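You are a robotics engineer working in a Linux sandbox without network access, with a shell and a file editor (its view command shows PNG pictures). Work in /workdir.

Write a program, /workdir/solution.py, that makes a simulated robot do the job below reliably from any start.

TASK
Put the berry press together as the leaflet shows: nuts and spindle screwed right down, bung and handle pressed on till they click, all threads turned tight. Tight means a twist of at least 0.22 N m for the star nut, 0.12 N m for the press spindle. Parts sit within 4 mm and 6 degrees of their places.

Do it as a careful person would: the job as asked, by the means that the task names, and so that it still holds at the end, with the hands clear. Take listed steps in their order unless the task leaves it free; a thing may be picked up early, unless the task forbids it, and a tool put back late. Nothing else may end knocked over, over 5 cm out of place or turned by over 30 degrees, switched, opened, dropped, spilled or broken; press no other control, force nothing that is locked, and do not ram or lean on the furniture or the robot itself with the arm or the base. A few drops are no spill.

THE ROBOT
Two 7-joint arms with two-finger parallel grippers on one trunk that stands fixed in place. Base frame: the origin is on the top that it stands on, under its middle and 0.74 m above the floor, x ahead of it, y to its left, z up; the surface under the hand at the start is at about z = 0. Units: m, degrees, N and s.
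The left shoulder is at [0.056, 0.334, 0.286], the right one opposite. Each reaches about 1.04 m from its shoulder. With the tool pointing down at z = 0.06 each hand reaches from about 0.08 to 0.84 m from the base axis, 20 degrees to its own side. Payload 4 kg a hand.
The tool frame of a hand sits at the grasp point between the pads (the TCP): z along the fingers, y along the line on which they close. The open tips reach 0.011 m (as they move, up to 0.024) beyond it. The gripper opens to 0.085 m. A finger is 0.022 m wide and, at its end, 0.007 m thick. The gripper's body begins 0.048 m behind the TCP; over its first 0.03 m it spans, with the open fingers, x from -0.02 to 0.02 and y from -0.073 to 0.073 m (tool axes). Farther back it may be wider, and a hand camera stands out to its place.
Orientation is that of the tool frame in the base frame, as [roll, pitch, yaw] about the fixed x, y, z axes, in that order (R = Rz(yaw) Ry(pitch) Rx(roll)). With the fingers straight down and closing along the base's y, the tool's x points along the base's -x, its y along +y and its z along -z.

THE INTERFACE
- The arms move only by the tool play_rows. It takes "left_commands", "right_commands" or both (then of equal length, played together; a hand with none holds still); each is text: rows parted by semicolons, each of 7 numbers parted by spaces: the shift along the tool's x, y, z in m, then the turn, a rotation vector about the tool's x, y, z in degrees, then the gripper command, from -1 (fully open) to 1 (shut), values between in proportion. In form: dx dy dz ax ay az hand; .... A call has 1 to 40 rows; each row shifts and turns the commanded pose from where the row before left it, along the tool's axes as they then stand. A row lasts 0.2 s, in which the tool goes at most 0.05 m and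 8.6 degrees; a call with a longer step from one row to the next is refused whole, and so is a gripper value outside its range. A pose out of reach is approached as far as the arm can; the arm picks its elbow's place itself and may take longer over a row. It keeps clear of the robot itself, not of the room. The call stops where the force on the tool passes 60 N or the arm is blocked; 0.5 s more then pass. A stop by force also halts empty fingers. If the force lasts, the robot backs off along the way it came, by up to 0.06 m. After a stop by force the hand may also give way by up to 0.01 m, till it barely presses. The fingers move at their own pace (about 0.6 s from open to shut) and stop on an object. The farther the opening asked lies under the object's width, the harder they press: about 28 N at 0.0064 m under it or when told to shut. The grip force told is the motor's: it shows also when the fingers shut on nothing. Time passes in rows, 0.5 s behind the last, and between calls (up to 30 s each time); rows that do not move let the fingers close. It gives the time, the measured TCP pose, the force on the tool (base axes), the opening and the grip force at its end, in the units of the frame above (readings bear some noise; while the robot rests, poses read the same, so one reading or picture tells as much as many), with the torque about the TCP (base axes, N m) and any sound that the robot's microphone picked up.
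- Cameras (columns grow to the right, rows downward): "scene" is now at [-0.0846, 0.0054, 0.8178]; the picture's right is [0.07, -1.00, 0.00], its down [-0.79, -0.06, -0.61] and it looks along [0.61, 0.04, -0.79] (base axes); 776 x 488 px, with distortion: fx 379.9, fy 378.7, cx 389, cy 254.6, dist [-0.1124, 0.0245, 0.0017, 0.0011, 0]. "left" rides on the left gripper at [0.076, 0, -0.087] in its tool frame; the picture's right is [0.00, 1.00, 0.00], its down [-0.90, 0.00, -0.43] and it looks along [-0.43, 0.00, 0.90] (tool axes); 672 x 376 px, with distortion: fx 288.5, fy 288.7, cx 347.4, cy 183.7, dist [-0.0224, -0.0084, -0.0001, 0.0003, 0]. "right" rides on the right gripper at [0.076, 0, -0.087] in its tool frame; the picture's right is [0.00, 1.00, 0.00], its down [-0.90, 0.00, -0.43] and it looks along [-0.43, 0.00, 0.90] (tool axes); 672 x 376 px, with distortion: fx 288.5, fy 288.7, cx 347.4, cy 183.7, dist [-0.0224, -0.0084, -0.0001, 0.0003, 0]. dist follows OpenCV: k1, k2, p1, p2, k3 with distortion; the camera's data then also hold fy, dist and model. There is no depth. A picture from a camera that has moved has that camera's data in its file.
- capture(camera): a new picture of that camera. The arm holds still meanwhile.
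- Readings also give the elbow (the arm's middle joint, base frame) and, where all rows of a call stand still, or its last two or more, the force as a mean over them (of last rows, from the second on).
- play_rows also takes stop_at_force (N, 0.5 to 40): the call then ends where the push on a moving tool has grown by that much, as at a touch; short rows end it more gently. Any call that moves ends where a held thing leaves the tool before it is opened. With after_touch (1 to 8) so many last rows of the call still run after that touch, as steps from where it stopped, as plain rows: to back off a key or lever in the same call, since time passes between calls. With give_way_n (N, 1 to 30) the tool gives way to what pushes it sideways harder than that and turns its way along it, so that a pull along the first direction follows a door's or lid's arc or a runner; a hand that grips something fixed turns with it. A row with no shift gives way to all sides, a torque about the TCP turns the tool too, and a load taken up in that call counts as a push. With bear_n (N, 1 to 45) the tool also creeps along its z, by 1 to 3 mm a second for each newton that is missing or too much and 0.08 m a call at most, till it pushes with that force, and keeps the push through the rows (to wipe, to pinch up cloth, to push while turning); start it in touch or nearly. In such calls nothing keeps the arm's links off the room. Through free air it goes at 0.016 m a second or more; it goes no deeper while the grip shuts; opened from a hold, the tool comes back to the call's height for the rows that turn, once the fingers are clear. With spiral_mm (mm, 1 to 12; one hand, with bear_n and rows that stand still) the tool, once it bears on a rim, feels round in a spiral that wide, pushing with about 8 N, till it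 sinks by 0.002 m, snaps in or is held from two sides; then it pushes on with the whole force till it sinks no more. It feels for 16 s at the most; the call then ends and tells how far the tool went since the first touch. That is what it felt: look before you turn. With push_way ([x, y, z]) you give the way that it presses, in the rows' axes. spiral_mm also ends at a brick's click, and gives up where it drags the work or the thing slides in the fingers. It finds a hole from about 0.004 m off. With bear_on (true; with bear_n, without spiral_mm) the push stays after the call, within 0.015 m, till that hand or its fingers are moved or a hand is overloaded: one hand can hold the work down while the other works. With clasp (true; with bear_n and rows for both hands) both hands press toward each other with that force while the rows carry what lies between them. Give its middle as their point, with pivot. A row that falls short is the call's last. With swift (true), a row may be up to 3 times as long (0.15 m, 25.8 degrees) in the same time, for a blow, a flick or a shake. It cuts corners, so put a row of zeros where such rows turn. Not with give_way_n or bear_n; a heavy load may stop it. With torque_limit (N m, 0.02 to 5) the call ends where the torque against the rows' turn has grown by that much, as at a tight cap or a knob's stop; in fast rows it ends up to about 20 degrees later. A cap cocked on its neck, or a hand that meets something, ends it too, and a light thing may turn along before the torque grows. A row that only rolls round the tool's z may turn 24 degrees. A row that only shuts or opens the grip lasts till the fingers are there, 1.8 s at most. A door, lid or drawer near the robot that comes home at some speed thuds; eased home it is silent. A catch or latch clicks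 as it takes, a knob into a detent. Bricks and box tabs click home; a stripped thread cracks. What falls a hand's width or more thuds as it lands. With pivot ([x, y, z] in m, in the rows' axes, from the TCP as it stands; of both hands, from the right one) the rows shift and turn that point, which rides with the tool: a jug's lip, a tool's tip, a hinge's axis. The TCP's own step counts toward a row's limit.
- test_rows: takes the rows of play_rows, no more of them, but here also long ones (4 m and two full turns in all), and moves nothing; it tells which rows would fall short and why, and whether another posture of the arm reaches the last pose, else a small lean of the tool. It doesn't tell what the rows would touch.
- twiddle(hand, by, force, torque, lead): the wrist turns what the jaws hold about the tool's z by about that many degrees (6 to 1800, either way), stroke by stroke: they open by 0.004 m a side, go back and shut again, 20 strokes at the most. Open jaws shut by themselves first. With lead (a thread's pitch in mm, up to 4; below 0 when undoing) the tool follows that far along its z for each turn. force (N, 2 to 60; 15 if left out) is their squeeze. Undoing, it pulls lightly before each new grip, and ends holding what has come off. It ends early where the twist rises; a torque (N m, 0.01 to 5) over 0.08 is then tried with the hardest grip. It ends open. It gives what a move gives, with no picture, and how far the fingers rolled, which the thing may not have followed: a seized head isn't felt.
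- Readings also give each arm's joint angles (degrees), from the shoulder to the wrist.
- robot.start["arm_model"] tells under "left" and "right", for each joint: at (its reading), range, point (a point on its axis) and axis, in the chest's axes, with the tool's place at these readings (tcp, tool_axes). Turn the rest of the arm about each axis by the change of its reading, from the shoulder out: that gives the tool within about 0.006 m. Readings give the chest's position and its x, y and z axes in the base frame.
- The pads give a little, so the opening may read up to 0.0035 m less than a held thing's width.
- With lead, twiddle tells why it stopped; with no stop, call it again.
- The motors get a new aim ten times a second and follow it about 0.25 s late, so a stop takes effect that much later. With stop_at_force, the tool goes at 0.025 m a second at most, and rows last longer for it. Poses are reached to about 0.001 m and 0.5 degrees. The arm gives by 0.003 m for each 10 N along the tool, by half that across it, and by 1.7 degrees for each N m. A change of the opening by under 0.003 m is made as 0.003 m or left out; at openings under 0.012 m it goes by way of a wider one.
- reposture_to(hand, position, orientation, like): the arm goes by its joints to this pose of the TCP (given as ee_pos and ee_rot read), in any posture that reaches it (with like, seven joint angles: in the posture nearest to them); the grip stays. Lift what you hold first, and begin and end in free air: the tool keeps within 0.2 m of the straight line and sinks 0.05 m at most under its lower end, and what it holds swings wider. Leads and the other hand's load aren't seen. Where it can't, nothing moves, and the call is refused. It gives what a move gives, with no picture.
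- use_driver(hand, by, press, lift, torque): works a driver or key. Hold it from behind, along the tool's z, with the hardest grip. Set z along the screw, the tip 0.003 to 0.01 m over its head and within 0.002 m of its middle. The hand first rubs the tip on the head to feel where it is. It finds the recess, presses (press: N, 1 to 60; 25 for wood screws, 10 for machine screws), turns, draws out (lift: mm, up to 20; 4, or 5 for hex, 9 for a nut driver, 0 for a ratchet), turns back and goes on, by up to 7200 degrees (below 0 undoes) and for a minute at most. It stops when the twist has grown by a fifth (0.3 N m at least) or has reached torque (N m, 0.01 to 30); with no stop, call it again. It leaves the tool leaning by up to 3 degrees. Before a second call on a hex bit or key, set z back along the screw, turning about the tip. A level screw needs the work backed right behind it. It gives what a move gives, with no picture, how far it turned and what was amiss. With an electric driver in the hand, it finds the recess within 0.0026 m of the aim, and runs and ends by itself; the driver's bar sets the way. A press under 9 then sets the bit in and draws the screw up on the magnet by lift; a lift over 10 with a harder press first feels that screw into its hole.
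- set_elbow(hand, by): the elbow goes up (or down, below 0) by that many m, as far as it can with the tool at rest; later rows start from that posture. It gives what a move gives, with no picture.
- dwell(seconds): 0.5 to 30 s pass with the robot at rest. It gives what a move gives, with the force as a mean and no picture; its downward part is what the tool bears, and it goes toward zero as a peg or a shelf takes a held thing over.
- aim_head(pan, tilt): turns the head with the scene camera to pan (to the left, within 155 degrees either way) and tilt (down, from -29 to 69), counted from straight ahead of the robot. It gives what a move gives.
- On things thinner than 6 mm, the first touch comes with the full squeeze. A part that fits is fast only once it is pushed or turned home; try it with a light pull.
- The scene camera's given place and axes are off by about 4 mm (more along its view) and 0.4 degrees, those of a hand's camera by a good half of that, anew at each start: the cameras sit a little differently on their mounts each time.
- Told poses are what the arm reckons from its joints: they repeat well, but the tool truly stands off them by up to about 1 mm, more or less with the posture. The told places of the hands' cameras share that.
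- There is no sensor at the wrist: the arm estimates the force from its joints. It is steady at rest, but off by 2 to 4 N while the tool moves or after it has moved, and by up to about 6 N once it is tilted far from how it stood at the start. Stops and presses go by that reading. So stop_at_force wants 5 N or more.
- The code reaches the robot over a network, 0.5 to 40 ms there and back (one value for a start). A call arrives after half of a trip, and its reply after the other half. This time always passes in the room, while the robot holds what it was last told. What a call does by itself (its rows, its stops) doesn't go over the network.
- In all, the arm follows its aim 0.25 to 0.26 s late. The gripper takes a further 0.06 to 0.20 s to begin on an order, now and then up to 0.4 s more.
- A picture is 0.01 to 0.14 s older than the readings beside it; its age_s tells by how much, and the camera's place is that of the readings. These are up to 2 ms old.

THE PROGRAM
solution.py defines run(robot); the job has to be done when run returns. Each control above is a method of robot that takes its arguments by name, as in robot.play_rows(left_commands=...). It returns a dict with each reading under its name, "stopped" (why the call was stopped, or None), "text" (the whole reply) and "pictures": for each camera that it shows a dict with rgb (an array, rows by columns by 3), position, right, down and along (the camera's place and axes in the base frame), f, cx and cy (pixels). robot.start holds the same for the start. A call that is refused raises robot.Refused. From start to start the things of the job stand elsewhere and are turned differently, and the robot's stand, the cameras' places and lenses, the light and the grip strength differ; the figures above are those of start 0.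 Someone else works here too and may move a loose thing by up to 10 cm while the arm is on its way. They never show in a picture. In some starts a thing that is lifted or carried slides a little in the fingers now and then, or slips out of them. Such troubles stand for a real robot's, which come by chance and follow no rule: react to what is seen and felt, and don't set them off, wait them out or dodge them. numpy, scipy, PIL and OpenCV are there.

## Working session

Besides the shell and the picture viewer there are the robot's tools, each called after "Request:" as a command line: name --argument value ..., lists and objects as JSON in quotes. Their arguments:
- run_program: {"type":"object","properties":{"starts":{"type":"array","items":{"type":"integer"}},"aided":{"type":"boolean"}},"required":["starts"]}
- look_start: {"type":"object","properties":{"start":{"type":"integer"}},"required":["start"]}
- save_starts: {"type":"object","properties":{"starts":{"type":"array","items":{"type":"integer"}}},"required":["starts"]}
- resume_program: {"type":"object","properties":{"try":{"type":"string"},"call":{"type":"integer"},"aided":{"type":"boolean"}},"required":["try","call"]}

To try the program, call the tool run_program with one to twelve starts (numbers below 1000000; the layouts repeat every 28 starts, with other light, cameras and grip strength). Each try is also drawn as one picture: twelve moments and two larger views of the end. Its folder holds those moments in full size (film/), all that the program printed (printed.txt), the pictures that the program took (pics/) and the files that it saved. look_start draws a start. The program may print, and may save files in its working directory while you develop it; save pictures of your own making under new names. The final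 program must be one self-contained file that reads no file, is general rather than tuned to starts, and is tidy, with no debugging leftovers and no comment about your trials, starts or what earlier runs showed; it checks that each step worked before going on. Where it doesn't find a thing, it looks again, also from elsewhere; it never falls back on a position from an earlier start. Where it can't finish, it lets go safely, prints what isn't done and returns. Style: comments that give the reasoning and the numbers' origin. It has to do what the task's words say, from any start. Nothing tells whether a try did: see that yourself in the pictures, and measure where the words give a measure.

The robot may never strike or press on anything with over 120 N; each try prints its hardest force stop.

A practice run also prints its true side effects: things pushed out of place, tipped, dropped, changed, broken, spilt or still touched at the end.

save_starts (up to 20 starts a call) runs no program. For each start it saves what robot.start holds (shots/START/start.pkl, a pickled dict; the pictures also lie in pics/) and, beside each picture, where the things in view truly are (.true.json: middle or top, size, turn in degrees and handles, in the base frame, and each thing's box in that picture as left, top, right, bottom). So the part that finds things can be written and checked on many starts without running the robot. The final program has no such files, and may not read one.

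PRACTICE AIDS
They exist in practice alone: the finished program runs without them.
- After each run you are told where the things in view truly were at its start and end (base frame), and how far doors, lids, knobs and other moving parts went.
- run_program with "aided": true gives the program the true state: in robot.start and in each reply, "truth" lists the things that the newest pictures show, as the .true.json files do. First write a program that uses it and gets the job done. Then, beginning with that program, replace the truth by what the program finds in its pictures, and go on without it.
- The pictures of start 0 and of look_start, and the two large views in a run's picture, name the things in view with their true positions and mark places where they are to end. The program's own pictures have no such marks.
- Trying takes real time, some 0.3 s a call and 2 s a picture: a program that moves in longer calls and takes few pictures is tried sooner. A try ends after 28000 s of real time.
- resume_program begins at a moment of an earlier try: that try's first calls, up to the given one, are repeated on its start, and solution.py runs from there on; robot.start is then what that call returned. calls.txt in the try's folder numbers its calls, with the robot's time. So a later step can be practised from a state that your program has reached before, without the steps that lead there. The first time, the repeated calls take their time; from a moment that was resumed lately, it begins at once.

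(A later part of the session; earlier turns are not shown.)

```bash
cd /workdir && cat src/s5*
```

```text
# ---------------------------------------------------------------------------------------------------
# The room as far as it is known, and a hand that moves in it.

class Trouble(Exception):
    """A step has failed, but may be tried again."""


class Slid(Trouble):
    """A part sits otherwise in the fingers than was planned for."""


class Missing(Exception):
    """There is no use in trying again."""


class Thing:
    def __init__(self, name, kind, T=None):
        self.name, self.kind, self.shape = name, kind, kind.shape
        self.T = T  # its pose while it is known to lie somewhere

    def distance(self, points, far):
        return self.shape.distance(apply(inverse(self.T), points), far)

    def middle(self):
        return apply(self.T, self.shape.middle)[0]


class Part(Thing):
    """A thing that is to be fitted to the press, over the point `place` (mm) of its base.

    The heights (mm) are those of its underside, found by touch: `seat` when it is home, `touch` where a light push
    takes it, `entry` where it would stand if it missed its hole or rod. `lean` is how far from upright the hand may
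    be. A screw has a `lead` (mm a turn) and is tightened to `twist` (N m); a push fit `snaps`.
    """

    def __init__(self, name, kind, press, place, seat, touch, entry, lean=30, lead=0, twist=0, snaps=False):
        super().__init__(name, kind)
        self.press, self.seat = press, pose(p=np.array([*place, seat]) * MM)
        self.touch, self.entry = (touch - seat) * MM, (entry - seat) * MM
        self.lean, self.lead, self.twist, self.snaps = lean, lead, twist, snaps
        self.last = None  # where it was last known to be
        self.tried = []  # the hands and their orientations with which it has been grasped

    def above(self):
        """How far over its seat it clears the whole press."""
        return self.press.shape.high[2] + 0.02 - self.seat[2, 3]

    def offset(self, T):
        """How far a pose is from the seat: sideways, upward, and in degrees of tilt."""
        poses = inverse(self.press.T @ self.seat) @ T @ self.kind.symmetries
        nearest = poses[poses[:, 2, 2].argmax()]
        return norm(nearest[:2, 3]), nearest[2, 3], angle(nearest[:3, 2], Z)


class Room:
    """The known things. Off the work area other furniture may stand, so the arms stay high there."""

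    FAR = 0.03  # clearances are not told apart beyond this
    HIGH = 0.52  # taller than kitchen utensils on a neighbouring table
    LEVEL = -0.001  # the table's height as the cameras see it

    def __init__(self):
        self.ground, self.things, self.hands = [Thing("table", TABLE, pose(p=Z * self.LEVEL))], [], []
        self.press = Thing("base", BASE)  # its shape grows as parts are fitted
        self.unknown = 0.27  # the height up to which things may stand that aren't found yet: the leaflet's at first
        self.top = self.area = Solid(-1e3, 1e3, outline=box(-300, 950, -680, 680))

    def placed(self, but=()):
        return [thing for thing in self.ground + self.things if thing.T is not None and thing not in but]

    def in_sight(self, *but):
        """What may hide a thing from a camera, as (shape, pose)."""
        return [(thing.shape, thing.T) for thing in self.placed([*but, *self.ground])]

    def gap(self, points, far, things):
        """Distance of points from the nearest of the things, up to `far`."""
        result = np.full(points.shape[:-1], far)
        low, high = bounds(points) if points.size else (0, 0)
        for thing in things:
            if norm(thing.middle() - thing.middle().clip(low, high)) < thing.shape.size / 2 + far:
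                result = np.minimum(result, thing.distance(points, far))
        return result

    def bears(self, thing, T):
        """Whether a thing could lie at T: on something, and not in anything."""
        points = apply(T, thing.shape.points)
        if thing.kind is BOARD:
            return all(other.distance(points, 0.01).min() > -0.006 for other in self.placed([thing, self.ground[0]])
                       if other.kind is BOARD)
        gaps = self.gap(points, 0.01, self.placed([thing]))
        return abs(gaps.min()) < 0.0045 and (gaps[points[:, 2] > points[:, 2].min() + 0.005] < 0.0005).mean() < 0.2

    def mark_area(self):
        """Between the things there surely is table. The work area takes in the shoulders too, and 0.17 m for a hand."""
        def hull(points):
            outline = cv2.convexHull(points[..., :2].reshape(-1, 2).astype(np.float32))
            return Solid(-1e3, 1e3, outline=cv2.approxPolyDP(outline, 0.01, True)[:, 0] / MM)

        self.top = hull(np.concatenate([apply(thing.T, thing.shape.points[::10]) for thing in self.placed(self.ground[:1])]))
        points = [self.top.corners] + [hand.arm.shoulder + np.r_[0.18 * ring(8), [0.4 * X]] for hand in self.hands]
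        self.area = hull(np.concatenate(points)[:, None] + 0.17 * ring(8))

    def risk(self, points):
        """How bad it is if a part slips out there: the higher, the farther it bounces, off the table or into the press."""
        height = points[..., 2].clip(0)
        edge = np.clip(1 + self.top.distance(points) / (0.05 + 0.5 * height), 0, 2.5) ** 2
        return 2 * height + edge + 0.6 * (norm((points - self.press.T[:3, 3])[..., :2]) < 0.11)

    def distance(self, points, far, but=()):
        outside = np.maximum(-self.area.distance(points), points[..., 2] - self.HIGH)
        return np.min([outside, points[..., 2] - self.unknown, self.gap(points, far, self.placed(but))], 0)


def rows_along(path):
    """The rows of shifts and turns that lead from each of the poses to the next."""
    steps = inverse(path[:-1]) @ path[1:]
    return np.c_[steps[:, :3, 3], Rotation.from_matrix(steps[:, :3, :3]).as_rotvec(degrees=True)]


class Hand:
    def __init__(self, robot, room, side):
        self.robot, self.room, self.side, self.arm = robot, room, side, Arm(robot.start, side)
        self.mount = MOUNT  # refined in the survey
        self.load = self.grip = self.hold = None  # the part in the fingers, how it was taken, its pose in the tool frame
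        self.other = None  # the other hand
        self.unsure = False  # whether a failure has cast doubt on the hold
        self.snapped = False  # whether a snap has been heard since this was last cleared
        self.opening = OPEN  # as commanded
        self.read(robot.start)
        self.aim = self.T  # the commanded pose, from which rows count
        room.hands.append(self)

    def read(self, reply):
        turned = Rotation.from_euler("xyz", reply[self.side + "_ee_rot"], degrees=True).as_matrix()
        self.T, self.q = pose(turned, reply[self.side + "_ee_pos"]), np.array(reply[self.side + "_joint angles"])
        self.gap = reply[self.side + "_finger_gap"]

    def call(self, control, **arguments):
        try:
            reply = getattr(self.robot, control)(**arguments)
        except self.robot.Refused as refusal:
            raise Trouble(f"the {self.side} arm refuses: {refusal}") from None
        for hand in self.room.hands:
            hand.read(reply)
        self.snapped |= any(line.startswith("heard") and ("snap" in line or "click" in line)
                            for line in reply["text"].splitlines())
        return reply

    # Clearance

    def supposed(self, T, q, gap, other=None):
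        """This hand as it would be, empty, at another pose and posture, and beside `other`."""
        hand = copy.copy(self)
        hand.T, hand.q, hand.gap, hand.load, hand.other = T, q, gap, None, other
        return hand

    def distance(self, points, far):
        """Distance of points from this hand, its arm and what it holds."""
        local = apply(inverse(self.T), points)
        found = [shape.distance(local, far) for shape in hand_at(self.gap)]
        if self.load:
            found.append(self.load.shape.distance(apply(inverse(self.hold), local), far))
        spine = self.arm.spine(self.q[None])[0]
        squares = (points ** 2).sum(-1)[..., None] - 2 * points @ spine.T + (spine ** 2).sum(1)
        return np.min(found + [np.sqrt(squares.min(-1).clip(0)) - Arm.RADIUS], 0)

    def clearance(self, T, q, gap, carried=None, but=(), alone=False):
        """The room left at tool poses T with postures q. `carried` are points held in the tool frame.

        The gripper's body and the arm are known less well than the fingers and get 4 and 10 mm more.
        """
        fingers, body = hand_at(gap)
        near = fingers.points if carried is None else np.r_[fingers.points, carried]
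        result = np.full(len(T), Room.FAR)
        for points, spare in ((apply(T, near), 0), (apply(T, body.points), 0.004),
                              (self.arm.spine(q), Arm.RADIUS + 0.01)):
            found = self.room.distance(points, Room.FAR + spare, but)
            if not alone:
                found = np.minimum(found, self.other.distance(points, Room.FAR + spare + 0.01) - 0.01)
            result = np.minimum(result, found.min(1) - spare)
        return result

    def carried(self):
        return apply(self.hold, self.load.shape.points) if self.load else None

    def along(self, q, T):
        """The postures at poses T, passed in turn from posture q; None if a joint runs out on the way."""
        postures = self.arm.follow(q, T)
        smooth = np.abs(np.diff(np.r_[q[None], postures], axis=0)).max() < 70
        return postures if smooth and np.isfinite(self.arm.strain(postures)).all() else None

    def ranked(self, T, extra):
        """Those of the poses that the arm can take, the easiest first: (cost with `extra`, index, posture)."""
        if not len(T):
            return []
        q, cost = self.arm.postures(T)
        way = np.abs(q - self.q)
        cost = cost + 0.2 * way.max(-1) + 0.05 * way.sum(-1) + np.reshape(extra, (-1, 1))
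        best = cost.argmin(1)
        cost = cost.min(1)
        return [(cost[i], i, q[i, best[i]]) for i in np.argsort(cost) if np.isfinite(cost[i])]

    # Moves

    def play(self, rows, **options):
        """Plays rows of shifts and turns with the present grip, and stops at the first call that is cut short."""
        grip = 1 - 2 * self.opening / OPEN
        for first in range(0, len(rows), 40):
            text = "; ".join(" ".join(f"{v:.5f}" for v in (*row, grip)) for row in rows[first:first + 40])
            reply = self.call("play_rows", **{self.side + "_commands": text}, **options)
            if reply["stopped"] or "bear_n" in options:
                self.aim = self.T
                break
        self.check_load()
        return reply

    def check_load(self):
        if self.load and self.gap < 0.002:  # the thinnest thing held, the plate's rim, is 6 mm
            self.load.last, self.load = (self.T @ self.hold)[:3, 3], None
            raise Trouble("it has left the fingers")

    def glide(self, goal, step=0.03, **options):
        """Goes to a pose in a straight line."""
        change = inverse(self.aim) @ goal
        degrees = math.degrees(Rotation.from_matrix(change[:3, :3]).magnitude())
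        count = max(1, math.ceil(norm(change[:3, 3]) / step), math.ceil(degrees / 6))
        path, self.aim = between(self.aim, goal, np.linspace(0, 1, count + 1)), goal
        return self.play(rows_along(path), **options)

    def set_gap(self, gap):
        self.opening = min(gap, OPEN)
        self.play(np.zeros((1, 6)))

    def close_on(self, part, grip):
        """Shuts the fingers, and takes the part as held if they stop at its width; a nut's goes by 5 mm with its turn."""
        self.set_gap(0)
        if abs(self.gap - grip.width) > (0.006 if part.kind is NUT else 0.004):
            raise Trouble(f"the fingers have closed to {self.gap / MM:.0f} mm, not {grip.width / MM:.0f}")
        self.load, self.grip, self.hold, self.unsure, part.T = part, grip, inverse(grip.T), False, None

    def let_go(self, width):
        self.load = None
        self.set_gap(width + SPARE)

    def twiddle(self, degrees, twist, lead):
        reply = self.call("twiddle", hand=self.side, by=float(degrees), force=15, torque=twist, lead=lead)
        self.aim, self.opening = self.T, self.gap
        return reply

    def free(self, a, b):
        """Whether the joints' straight way between two postures is free: by 20 mm, or less near an end that has less."""
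        q = np.linspace(a, b, max(5, math.ceil(np.abs(b - a).max() / 4)))
        T = self.arm.forward(q)[1]
        p, room = T[:, :3, 3], self.clearance(T, q, self.gap, self.carried())
        wanted = np.minimum(room[0] + 0.1 * norm(p - p[0]), room[-1] + 0.1 * norm(p - p[-1])) - 0.003
        return (room > np.minimum(wanted, 0.02)).all()

    def stops(self, goal, q):
        """Postures in free air to go by: over and behind either end, at home, anywhere high up, and with a load
        also low beside the straight way."""
        found, wrist = [], (self.q[6] + q[6]) / 2
        for T, posture in (self.T, self.q), (goal, q):
            ways = np.array([Z, -T[:3, 2], unit((self.arm.shoulder - T[:3, 3]) * (1, 1, 0))])
            moves = np.array([(7, 0, 0), (17, 0, 0), (0, 8, 0), (10, 10, 0), (12, 0, 10), (25, 0, 15)]) / 100 @ ways
            found.append(self.arm.follow(posture, shifted(T, moves)))
        for posture in np.linspace(self.q, q, 5)[1:-1] if self.load else ():
            T = self.arm.forward(posture[None])[1][0]
            inward = (self.room.top.corners.mean(0) - T[:3, 3]) * (1, 1, 0)
            moves = [share * inward + (z - T[2, 3]) * Z for share in (0, 0.35, 0.7) for z in (0.1, 0.18, 0.28)]
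            found.append(self.arm.follow(posture, shifted(T, moves)))
        places = np.mgrid[0.3:0.71:0.2, -0.4:0.41:0.2, 0.25:0.46:0.2].reshape(3, -1).T
        high = np.r_[self.arm.postures(pose(DOWN, places))[0][:, 1], [self.home(wrist)[1]]]
        high[:, 6] = wrist
        found = np.concatenate(found + [high])
        found = found[np.isfinite(self.arm.strain(found))]
        return found[self.clearance(self.arm.forward(found)[1], found, self.gap, self.carried()) > 0.01]

    def route(self, goal, q):
        """The best chain of postures with free ways between them, from the present one to q; or None."""
        if not self.load and self.free(self.q, q):
            return np.array([self.q, q])
        nodes, checked = np.r_[[self.q], self.stops(goal, q), [q]], set()
        lengths = np.abs(nodes[:, None] - nodes).max(-1) + 15  # a stop takes as long as 15 degrees do
        if self.load:  # the time counts the more, the worse a slip would be
            ways = np.linspace(nodes[:, None], nodes[None], 11)[1::2]
            places = self.arm.forward(ways.reshape(-1, 7))[1][:, :3, 3].reshape(*ways.shape[:3], 3)
            lengths *= 0.3 + self.room.risk(places).mean(0)
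        while len(checked) < 300:  # only the legs of what would be the best chain are checked
            _, before = dijkstra(lengths, indices=0, return_predecessors=True)
            chain = [len(nodes) - 1]
            while chain[0] > 0:
                chain.insert(0, before[chain[0]])
            if chain[0] < 0:
                break
            leg = next((leg for leg in zip(chain, chain[1:]) if leg not in checked), None)
            if leg is None:
                return nodes[chain]
            checked.add(leg)
            if not self.free(*nodes[list(leg)]):
                lengths[leg] = np.inf
        return None

    def reposture(self, T, q, halvings=2):
        """One move by the joints. What the arm refuses as a whole, it takes in halves."""
        angles = Rotation.from_matrix(T[:3, :3]).as_euler("xyz", degrees=True)
        try:
            reply = self.call("reposture_to", hand=self.side, position=T[:3, 3].tolist(), orientation=angles.tolist(),
                              like=q.tolist())
        except Trouble:
            if not halvings:
                raise
            halfway = (self.q + q) / 2
            self.reposture(self.arm.forward(halfway[None])[1][0], halfway, halvings - 1)
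            return self.reposture(T, q, halvings - 1)
        self.aim = self.T if reply["stopped"] else T
        self.check_load()
        if reply["stopped"]:
            raise Trouble(f"the {self.side} arm was stopped: {reply['stopped']}")

    def travel(self, goal, q):
        """Goes to a pose round whatever is in the way, in pieces so short that the arm keeps to the checked path."""
        chain = self.route(goal, q)
        if chain is None:
            raise Trouble(f"the {self.side} arm finds no free way")
        postures = np.concatenate([np.linspace(a, b, math.ceil(np.abs(b - a)[:6].max() / 50 + 1e-6) + 1)[1:]
                                   for a, b in zip(chain, chain[1:])])
        for T, posture in zip([*self.arm.forward(postures)[1][:-1], goal], postures):
            self.reposture(T, posture)

    def home(self, wrist):
        """A high pose on the arm's own side, out of the other's way, with the last joint at `wrist`."""
        q = np.array([[-22, 8, 0, 50, 0, 97, wrist]])
        return self.arm.forward(q)[1][0], q[0]

    def park(self):
        T, q = self.home(np.clip(self.q[6], -100, 100))
        if norm(T[:3, 3] - self.T[:3, 3]) > 0.02:
            self.travel(T, q)

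    def get_room(self):
        """Has the other hand park; if this one is in its way, this one goes first."""
        try:
            self.other.park()
        except Trouble:
            self.park()
            self.other.park()

    def shapes(self):
        return [(shape, self.T) for shape in hand_at(self.gap)]

    # Pictures

    def picture(self):
        self.call("dwell", seconds=0.5)  # the arm still creeps for a moment after a move
        self.check_load()
        self.aim = self.T  # moves that count from the pose of the picture share its error, which so drops out
        return View(self.robot.capture(camera=self.side)["pictures"][self.side], self)

    def look(self, target, distance, earlier=(), axis=-Z):
        """A picture of a point from about that far, or None. It is taken from a side that the earlier pictures
        lack, and if possible 25 degrees off the direction `axis`."""
        heading, slant, scale = np.array(list(itertools.product(range(0, 360, 20), range(15, 91, 15), (1, 1.3, 1.7)))).T
        # The point is put 8 degrees over the picture's middle, clear of the fingers.
        sight = np.einsum("nij,j->ni", turn(Z, heading) @ turn(Y, -slant), -Z)
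        R, eyes = turn(Z, heading) @ turn(Y, 25.5 - 8 - slant) @ DOWN, target - sight * (distance * scale)[:, None]
        T = pose(R, eyes - R @ MOUNT[:3, 3])
        rays = np.linspace(target - sight * 0.05, eyes, 20, axis=1)
        hidden = np.minimum(self.room.gap(rays, 0.01, self.room.placed()), self.other.distance(rays, 0.01)).min(1) < 0.005
        cost = 150 * (scale - 1) + (angle(sight, axis) - 25) ** 2 / 15 + 100 * hidden
        for view in earlier:
            cost = cost + 4 * np.maximum(0, 40 - angle(sight, target - view.T[:3, 3]))
        roomy = (option for option in self.ranked(T, cost)
                 if self.clearance(T[option[1]][None], option[2][None], self.gap)[0] > 0.02)
        for _, i, q in itertools.islice(roomy, 4):
            with contextlib.suppress(Trouble):
                self.travel(T[i], q)
                return self.picture()
        return None
```

```bash
cd /workdir && cat src/s6* src/s7*
```

```text
# ---------------------------------------------------------------------------------------------------
# Finding things.

DOUBTFUL, FOUND, SURE = 0.4, 0.6, 0.8  # levels of support


def spots_for(room, thing, centre, radius, spacing=None):
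    """Free places round a point where the thing could lie, at the height of what it would lie on."""
    spacing = spacing or thing.kind.grain
    offsets = np.mgrid[-radius:radius:spacing, -radius:radius:spacing, 0:1].reshape(3, -1).T
    spots = offsets[norm(offsets) < radius] + (centre[0], centre[1], Room.LEVEL)
    spots = spots[room.area.distance(spots) < 0]
    others = room.placed([thing])
    # A part may lie on a board, the base's plate or the tub's floor; the big things stand on the table.
    for height in (0.009, 0.017, 0.022) if thing.shape.size < 0.25 else ():
        probes = spots * (1, 1, 0) + Z * (Room.LEVEL + height - 0.002)
        spots[room.gap(probes, 0.001, others) < 0, 2] = Room.LEVEL + height
    for other in others:  # only a holder has room for a part in its bore
        spots = spots[other.distance(spots + Z * 0.003, 0.01) > (0.008 if other.kind.holds else 0)]
    return spots


def painted_spots(kind, views, spots):
    """Those of the spots near which some of the thing's paint shows in most of the pictures."""
    if not kind.colour:
        return spots
    paint, seen = 0, 1e-3
    for view in views:
        width = int(0.6 * kind.shape.size * view.K[0, 0] / norm(view.T[:3, 3] - spots.mean(0))) | 1
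        uv = view.project(spots + Z * min(kind.shape.high[2] / 2, 0.015))
        free = sample(view.free, uv)
        paint, seen = paint + (sample(cv2.blur(view.paint(kind.colour), (width, width)), uv) > 0.12) * free, seen + free
    return spots[paint / seen > 0.6]


def fit_lying(room, thing, T, views, tilt):
    """(support, pose) of a thing that lies near T, and within about `tilt` degrees of how it does there."""
    others, grain = room.in_sight(thing), thing.kind.grain
    reach = max(round(grain * view.K[0, 0] / norm(view.T[:3, 3] - T[:3, 3])) for view in views)
    spread = spread_of((2 * grain / MM, 2 * grain / MM, 0.4 + tilt / 2), (tilt, tilt, 15))
    T = refine(thing.shape, T, views, spread, others, (reach + 2, reach + 1, 3, 2))
    return support(thing, T, views, others) * room.bears(thing, T), T


def search(room, thing, views, centre, radius):
    """(support, pose) of the best place for a thing within `radius` of a point."""
    kind = thing.kind
    spots = painted_spots(kind, views, spots_for(room, thing, centre, radius))
    rough = candidates(kind, views, spots, kind.attitudes, 6)
    fits = [(0.0, None)] + [fit_lying(room, thing, T, views, 0.1) for T in rough]
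    for T in rough[:2] if kind.holds else []:
        # A part may lean. That has to fit clearly better to be believed, all the more if nothing is there to lean on.
        leans = np.concatenate([turn(axis, (0, 7, 14, 21)) for axis in ring(12)]) @ T[:3, :3]
        near = np.mgrid[-3:4, -3:4, 0:2].reshape(3, -1).T * (kind.grain, kind.grain, BOARD.shape.high[2])
        near += apply(T, kind.shape.middle)[0] * (1, 1, 0) + Room.LEVEL * Z
        for leaning in candidates(kind, views, near, kind.lying(leans), 2):
            score, leaning = fit_lying(room, thing, leaning, views, 5)
            props = sum(other.distance(apply(leaning, kind.shape.points), 0.01).min() < 0.004 for other in room.placed([thing]))
            fits.append((score - (0.12 if props > 1 else 0.3), leaning))
    return max(fits, key=lambda fit: fit[0])


def fit_seated(room, part, views):
    """(support, pose) of a part on its way into its seat, or home."""
    seat, others = part.press.T @ part.seat, room.in_sight(part)
    spots = seat[:3, 3] + np.outer(np.arange(0, part.entry + 0.004, 0.002), Z)
    spins = pose(seat[:3, :3] @ (ROUND if len(part.kind.spins) < len(ROUND) else EYE[None]))
    fits = []
    for handicap, T in zip((0, 0.1, 0.1), candidates(part.kind, views, spots[:1], spins, 1) + candidates(part.kind, views, spots, spins, 2)):
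        T = refine(part.shape, T, views, spread_of((0.7, 0.7, 1.5), (1, 1, 5)), others, (4, 3, 2, 2))
        fits.append((support(part, T, views, others) - handicap, T))
    return max(fits, key=lambda fit: fit[0])


def track_held(hand, view):
    """The held part's pose in the tool frame, refined by the hand's own picture; None if it seems to have slid.

    One picture tells little of the distance along its line of sight, so that is left as it is.
    """
    part, T, contact = hand.load, hand.T @ hand.hold, (hand.hold @ hand.grip.contact)[:3, 3]
    frame = hand.T @ pose(swing(Z, (contact - MOUNT[:3, 3]) * (1, 0, 1)), contact)
    fitted = refine(part.shape, T, [view], spread_of((1.5, 0.4, 0.15), (0.7, 2, 0.7)), reaches=(7, 4, 3, 2), frame=frame)
    moved = inverse(frame) @ fitted @ inverse(T) @ frame
    steady = support(part, fitted, [view]) > DOUBTFUL and norm(moved[:3, 3]) < 0.0015 and angle(moved[:3, 2], Z) < 4
    return inverse(hand.T) @ fitted if steady else None


def fit_held(hand, views):
    """(support, pose in the tool frame) of a part that may have slid and turned between the pads.

    Small parts are easily mistaken for turned ones, so the farther a pose is from the known one, the better it has to fit.
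    """
    part, T, fingers = hand.load, hand.T @ hand.hold, hand.shapes() + hand.other.shapes()
    frame = T @ hand.grip.contact
    slides = np.mgrid[-14:15:2, 0:1, -14:15:2].reshape(3, -1).T * MM @ frame[:3, :3].T
    turns = frame @ pose(turn(Y, range(-40, 41, 4))) @ inverse(frame) @ T
    fits = []
    for handicap, freedom, start in zip((0, 0.06, 0.15, 0.15, 0.15), (0.4, 3, 3, 3, 3),
                                        [T, T] + candidates(part.kind, views, slides, turns, 3)):
        # The pads fix the part along the line on which they close, and hold its axis in their plane.
        spread = spread_of((1.5, 0.4, 1.5), (0.7 * freedom, freedom, 0.3))
        fitted = refine(part.shape, start, views, spread, fingers, (7, 4, 3, 2), start @ hand.grip.contact)
        fits.append((support(part, fitted, views, fingers) - handicap, fitted))
    score, T = max(fits, key=lambda fit: fit[0])
    return score, inverse(hand.T) @ T


# ---------------------------------------------------------------------------------------------------
# Planning. Costs are loose penalties on one scale: about 1 for each 4 degrees that the arm has to turn.

HOVER = 0.07  # from this far back the hand's camera has the grasp point in the middle of its picture
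SWEEP = np.array([HOVER, 0.045, 0.02, 0])
STROKE = np.arange(0, 121, 8)  # a screw's first turn, enough to catch its thread


def backed(T, by):
    """Tool poses drawn back along the fingers."""
    return T @ pose(p=np.multiply.outer(by, -Z))


def crowding(clearance):
    return 5 * np.maximum(0, 15 - clearance / MM)


def added_strain(hand, postures):
    strain = hand.arm.strain(postures)
    return strain.max() - strain[0]


class Grip:
    """A way to hold a part. T is the tool's pose in the part's frame. `contact` is a frame in the middle of the
    line that the pads touch, with its x along that line and its y along their closing."""

    def __init__(self, T, contact, width, cost):
        self.T, self.contact, self.width, self.cost = T, contact, width, cost
        self.tips = np.array(list(itertools.product((-0.011, 0.011), np.linspace(-1, 1, 4) * (width / 2 + 0.012), [tip(width)])))

    def fits(self, kind):
        """Whether the hand clears the rest of the part, coming in open and once it has closed."""
        for gap, T, least in ((self.width + 0.003, self.T, 0.0012), (self.width + SPARE, backed(self.T, SWEEP[1:]), 0.0025)):
            points = apply(inverse(T), kind.shape.points)
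            fingers, body = hand_at(gap)
            if fingers.distance(points, 0.005).min() < least or body.distance(points, 0.005).min() < 0.004:
                return False
        return True


@functools.lru_cache(None)
def grips_of(kind, stretch=25):
    """The grips on each of the kind's holds: from every 15 degrees, at each depth, on each `stretch` (mm) of it."""
    grips = []
    for a, b, way, width, shaky in kind.holds:
        line, along, width = np.linspace(a, b, round(math.dist(a, b)) + 1) * MM, unit(np.subtract(b, a)), width * MM
        # A place on the line is put on the pad, so far from its end and so far beside its middle.
        places, depths, sides = np.array([(place, *spot) for place in range(0, len(line), 2 + len(line) // 40)
                                          for spot in ((3.5, 0), (6, 0), (9, 0), (13, 0), (3.5, 7), (3.5, -7))]).T
        for closing, pitch in itertools.product((way, -way) if any(a[:2]) else (way,), range(0, 360, 15)):
            R = turn(closing, pitch) @ np.c_[np.cross(along, closing), closing, -along]
            T = pose(R, line[places.astype(int)] - np.c_[sides * MM, 0 * sides, tip(width) - depths * MM] @ R.T)
            on_pad = (apply(inverse(T), line) - Z * tip(width)) / MM
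            touched = (np.abs(on_pad[..., 0]) <= 11) & (np.abs(on_pad[..., 2] + 18.7) <= 18.7)
            length = touched.sum(1)
            middles, centred = touched @ line / length[:, None], (on_pad * touched[..., None]).sum(1) / length[:, None]
            # A good grip has a long contact, well inside the pad and near the part's middle.
            cost = (200 / length - 100 / centred[:, 2] - 0.6 * centred[:, 2] + 2 * np.abs(centred[:, 0])
                    + 0.3 * norm(middles - kind.shape.middle) / MM + shaky)
            kept = {}
            for i in np.argsort(cost):
                key = places[i] // stretch, depths[i], sides[i]
                if length[i] >= 6 and key not in kept and all(norm(T[i, :3, 3] - g.T[:3, 3]) > 1.5 * MM for g in kept.values()):
                    grip = Grip(T[i], pose(np.c_[along, closing, np.cross(along, closing)], middles[i]), width, cost[i])
                    if grip.fits(kind):
                        kept[key] = grip
            grips += kept.values()
    return grips


def seating(hand, part, grip, hold):
    """The best way for a hand to fit a part that it holds so: (cost, the part's pose in the press, a posture
    over it), or None."""
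    if not part.lean and norm(grip.contact[:2, 3]) > 0.005:  # a push or twist has to go through the part's axis
        return None
    press, seats, width = part.press, part.seat @ part.kind.symmetries, grip.width
    leans = angle((seats @ inverse(hold))[:, :3, 2], -Z)
    seats, leans = seats[leans < part.lean + 7], leans[leans < part.lean + 7]
    rises = np.outer(np.r_[np.linspace(max(part.above(), HOVER), 0.012, 4), 0], Z)
    found = []
    for cost, i, q in hand.ranked(shifted(press.T @ seats @ inverse(hold), rises[0]), 1.5 * leans):
        if len(found) > 7 or found and cost + 5 > min(f[0] for f in found):
            break
        path = shifted(press.T @ seats[i], rises)
        path = np.r_[path, path[-1] @ pose(turn(Z, -STROKE[5::5] * bool(part.lead)))] @ inverse(hold)
        postures = hand.along(q, path)
        if postures is not None:
            room = np.minimum(*(hand.clearance(path[:5], postures[:5], gap, alone=True) for gap in (width, width + SPARE)))
            if room.min() > 0.003:
                found.append((cost + 2 * crowding(room).mean() + added_strain(hand, postures), seats[i], q))
    return min(found, key=lambda f: f[0], default=None)


@functools.lru_cache(None)
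def seating_cost(hand, part, grip):
    """The cost of seating with a grip, or None. It is remembered for as long as one attempt lasts."""
    plan = seating(hand, part, grip, inverse(grip.T))
    return plan and plan[0]


def leeway(first, first_width, second, second_width):
    """The least distance between two hands while one comes in open, and while the other then leaves open."""
    least = []
    for A, a, B, b in ((first, first_width, second, second_width), (second, second_width, first, first_width)):
        points = apply(inverse(A) @ backed(B, SWEEP[1:]), np.concatenate([s.points for s in hand_at(b + SPARE)]))
        least += [shape.distance(points, 0.015).min() for shape in hand_at(a)]
    return min(least)


def takings(taker, part, held, width):
    """Up to 12 of the other hand's grips that suit the seat and leave room for a hand at `held`:
    (cost, the symmetry that the grip is turned by, grip)."""
    costs = {grip: seating_cost(taker, part, grip) for grip in grips_of(part.kind)}
    symmetries, found = part.kind.symmetries[::3 if len(part.kind.spins) > 6 else 1], []
    for cost, grip in sorted(((cost + grip.cost, grip) for grip, cost in costs.items() if cost), key=lambda f: f[0]):
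        for symmetry in symmetries:
            if len(found) < 12 and angle(held[:3, 2], (symmetry @ grip.T)[:3, 2]) > 55:  # else the wrists collide
                room = leeway(held, width, symmetry @ grip.T, grip.width)
                found += [(cost + crowding(room), symmetry, grip)] if room > 0.003 else []
    return found


def handover(giver, part, grip, hold):
    """The best way to pass a part to the other hand: (cost, the giver's pose and posture, the symmetry, the taker's
    grip and its posture as it hovers), or None."""
    taker, width, random = giver.other, grip.width, np.random.default_rng(0)
    options = takings(taker, part, inverse(hold), width)
    if not options:
        return None
    # They meet in front of the chest, and where a fallen part is the least likely to be lost.
    meetings = pose(Rotation.random(6000, random).as_matrix(), random.uniform((0.25, -0.3, 0.1), (0.7, 0.35, 0.34), (6000, 3)))
    meetings = meetings[meetings[:, 2, 2] < 0.2]
    meetings = meetings[giver.room.distance(meetings[:, :3, 3], 0.1, [part]) > 0.06]
    costs, chosen, postures = map(np.array, zip(*giver.ranked(meetings, 100 * giver.room.risk(meetings[:, :3, 3]))))
    meetings, pairs = meetings[chosen], []
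    for cost, symmetry, grip in options:
        T = meetings @ hold @ symmetry @ grip.T
        usable = np.flatnonzero(T[:, 2, 2] < 0.2)
        for total, i, q in taker.ranked(backed(T[usable], HOVER), costs[usable] + cost)[:40]:
            pairs.append((total, meetings[usable[i]], postures[usable[i]], symmetry, grip, q))
    for pair in sorted(pairs, key=lambda p: p[0]):
        _, meeting, posture, symmetry, grip, q = pair
        leaving, coming = backed(meeting, SWEEP[::-1]), backed(meeting @ hold @ symmetry @ grip.T, SWEEP)
        left, came = giver.along(posture, leaving), taker.along(q, coming)
        if left is None or came is None:
            continue
        giving, taking = giver.supposed(meeting, posture, width), taker.supposed(coming[-1], came[-1], grip.width)
        room = min(giver.clearance(leaving, left, width, apply(hold, part.shape.points), [part], alone=True).min(),
                   taker.clearance(coming, came, grip.width + SPARE, None, [part], alone=True).min(),
                   giving.distance(taker.arm.spine(came), 0.1).min() - Arm.RADIUS,
                   taking.distance(giver.arm.spine(left), 0.1).min() - Arm.RADIUS)
        # The taker has to get there from its home, and the giver back to its own.
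        if room > 0.02 and all(hand.supposed(*hand.home(at[6]), OPEN, other).free(hand.home(at[6])[1], at)
                               for hand, at, other in ((taker, q, giving), (giver, left[-1], taking))):
            return pair
    return None


def resting(hand, part, grip, hold):
    """The best free place to set a part down, so that it can be taken anew from straight above:
    (cost, its pose there, the posture over it), or None."""
    room, kind, radius = hand.room, part.kind, part.shape.size / 2
    spots = spots_for(room, part, part.press.T[:3, 3], 0.5, 0.025)
    rims = spots[:, None] + radius * ring(12)
    level = np.abs(room.gap(rims, 0.01, room.ground)).max(1) < 0.002  # not over a board's edge
    free = room.gap(spots + Z * 0.015, 1.0, room.placed([part, *room.ground])) - radius
    usable = level & (room.top.distance(rims).max(1) < 0) & (free > 0.01)
    if not usable.any():
        return None
    spots, free = spots[usable], free[usable]
    ease = np.min([h.arm.postures(pose(DOWN, spots + Z * 0.1))[1].min(1) for h in room.hands], 0)
    costs = 2 * ease + crowding(free / 3) + 100 * room.risk(spots + Z * 0.2) + 150 * norm(spots - hand.T[:3, 3])
    # The first rests are the steadiest. As a last resort the hand points straight down and the part finds its own.
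    rests = [kind.lying(turn(X, tilt)) @ kind.symmetries for tilt in kind.rests]
    rests = [rest[(rest @ inverse(hold))[:, 2, 2].argmin()] for rest in rests]
    loose = kind.lying(DOWN @ hold[:3, :3])
    rests.append(shifted(loose, Z * max(0, tip(grip.width) + 0.003 - (loose @ inverse(hold))[2, 3])))
    for rank, rest in enumerate(rests):
        poses = shifted(pose(turn(Z, range(0, 360, 20)))[:, None] @ rest, spots).reshape(-1, 4, 4)
        for cost, i, q in hand.ranked(shifted(poses, Z * HOVER) @ inverse(hold), np.tile(costs, 18))[:60]:
            T = poses[i] @ inverse(hold)
            path = np.r_[shifted(T, np.outer(SWEEP, Z)), backed(T, SWEEP[::-1])]
            postures = hand.along(q, path)
            if postures is not None and approach(hand, part, path, postures, grip.width) < 70:
                return cost + 100 * rank, poses[i], q
    return None


def approach(hand, part, path, postures, width):
    """The cost of the other things' nearness to a hand on its way to a part; infinite if it would touch any."""
    # The ground's height is known better than anything else, and a light touch on it does no harm.
    low = hand.clearance(path, postures, width + SPARE, None, [part], alone=True).min()
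    if low < 0.0008:
        return np.inf
    room = hand.clearance(path, postures, width + SPARE, None, [part, *hand.room.ground], alone=True).min()
    return crowding(room) + 30 * max(0, 2.5 - low / MM) if room > 0.003 else np.inf


def picking(hands, part, grips, sequels):
    """The best way to take a part up: (hand, symmetry, grip, posture as it hovers), or None.

    `sequels` lists what may follow (seating, handover, resting), each with a cost for the time and risk that it adds.
    """
    symmetries = part.kind.symmetries
    T = (part.T @ symmetries)[:, None] @ np.stack([g.T for g in grips])
    leans, room = angle(T[..., :3, 2], -Z), hands[0].room
    usable = (leans < 92) & (room.gap(apply(T, np.stack([g.tips for g in grips])), 0.01, room.placed([part])).min(-1) > 0.0008)
    which, T, options = np.argwhere(usable), T[usable], []
    costs = leans[usable] ** 2 / 50 + np.array([g.cost for g in grips])[which[:, 1]]
    for hand in hands:
        # What has been tried before is less likely to work than something new.
        again = sum(40.0 * (np.einsum("nij,ij->n", T[:, :3, :3], R) > 2.8) for tried, R in part.tried if tried is hand)
        options += [(*option, hand) for option in hand.ranked(backed(T, HOVER), costs + again)]
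    options.sort(key=lambda option: option[0])
    least, best = np.inf, None
    for penalty, sequel in sequels:
        onward = {}
        for cost, i, q, hand in options:
            grip = grips[which[i, 1]]
            if penalty + cost + 30 > least or sum(map(bool, onward.values())) > (8 if sequel is seating else 2):
                break
            if sequel is seating and (hand, grip) not in onward:
                onward[hand, grip] = seating(hand, part, grip, inverse(grip.T))
            if onward.get((hand, grip), True) is None:
                continue
            path = np.r_[backed(T[i], SWEEP), shifted(T[i], np.outer((0.03, 0.06), Z))]
            postures = hand.along(q, path)
            cost += np.inf if postures is None else (
                approach(hand, part, path, postures, grip.width) + added_strain(hand, postures))
            if penalty + cost + 30 < least:
                if (hand, grip) not in onward:
                    onward[hand, grip] = sequel(hand, part, grip, inverse(grip.T))
                if onward[hand, grip] and penalty + cost + onward[hand, grip][0] < least:
                    least, best = penalty + cost + onward[hand, grip][0], (hand, symmetries[which[i, 0]], grip, q)
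    return best
```

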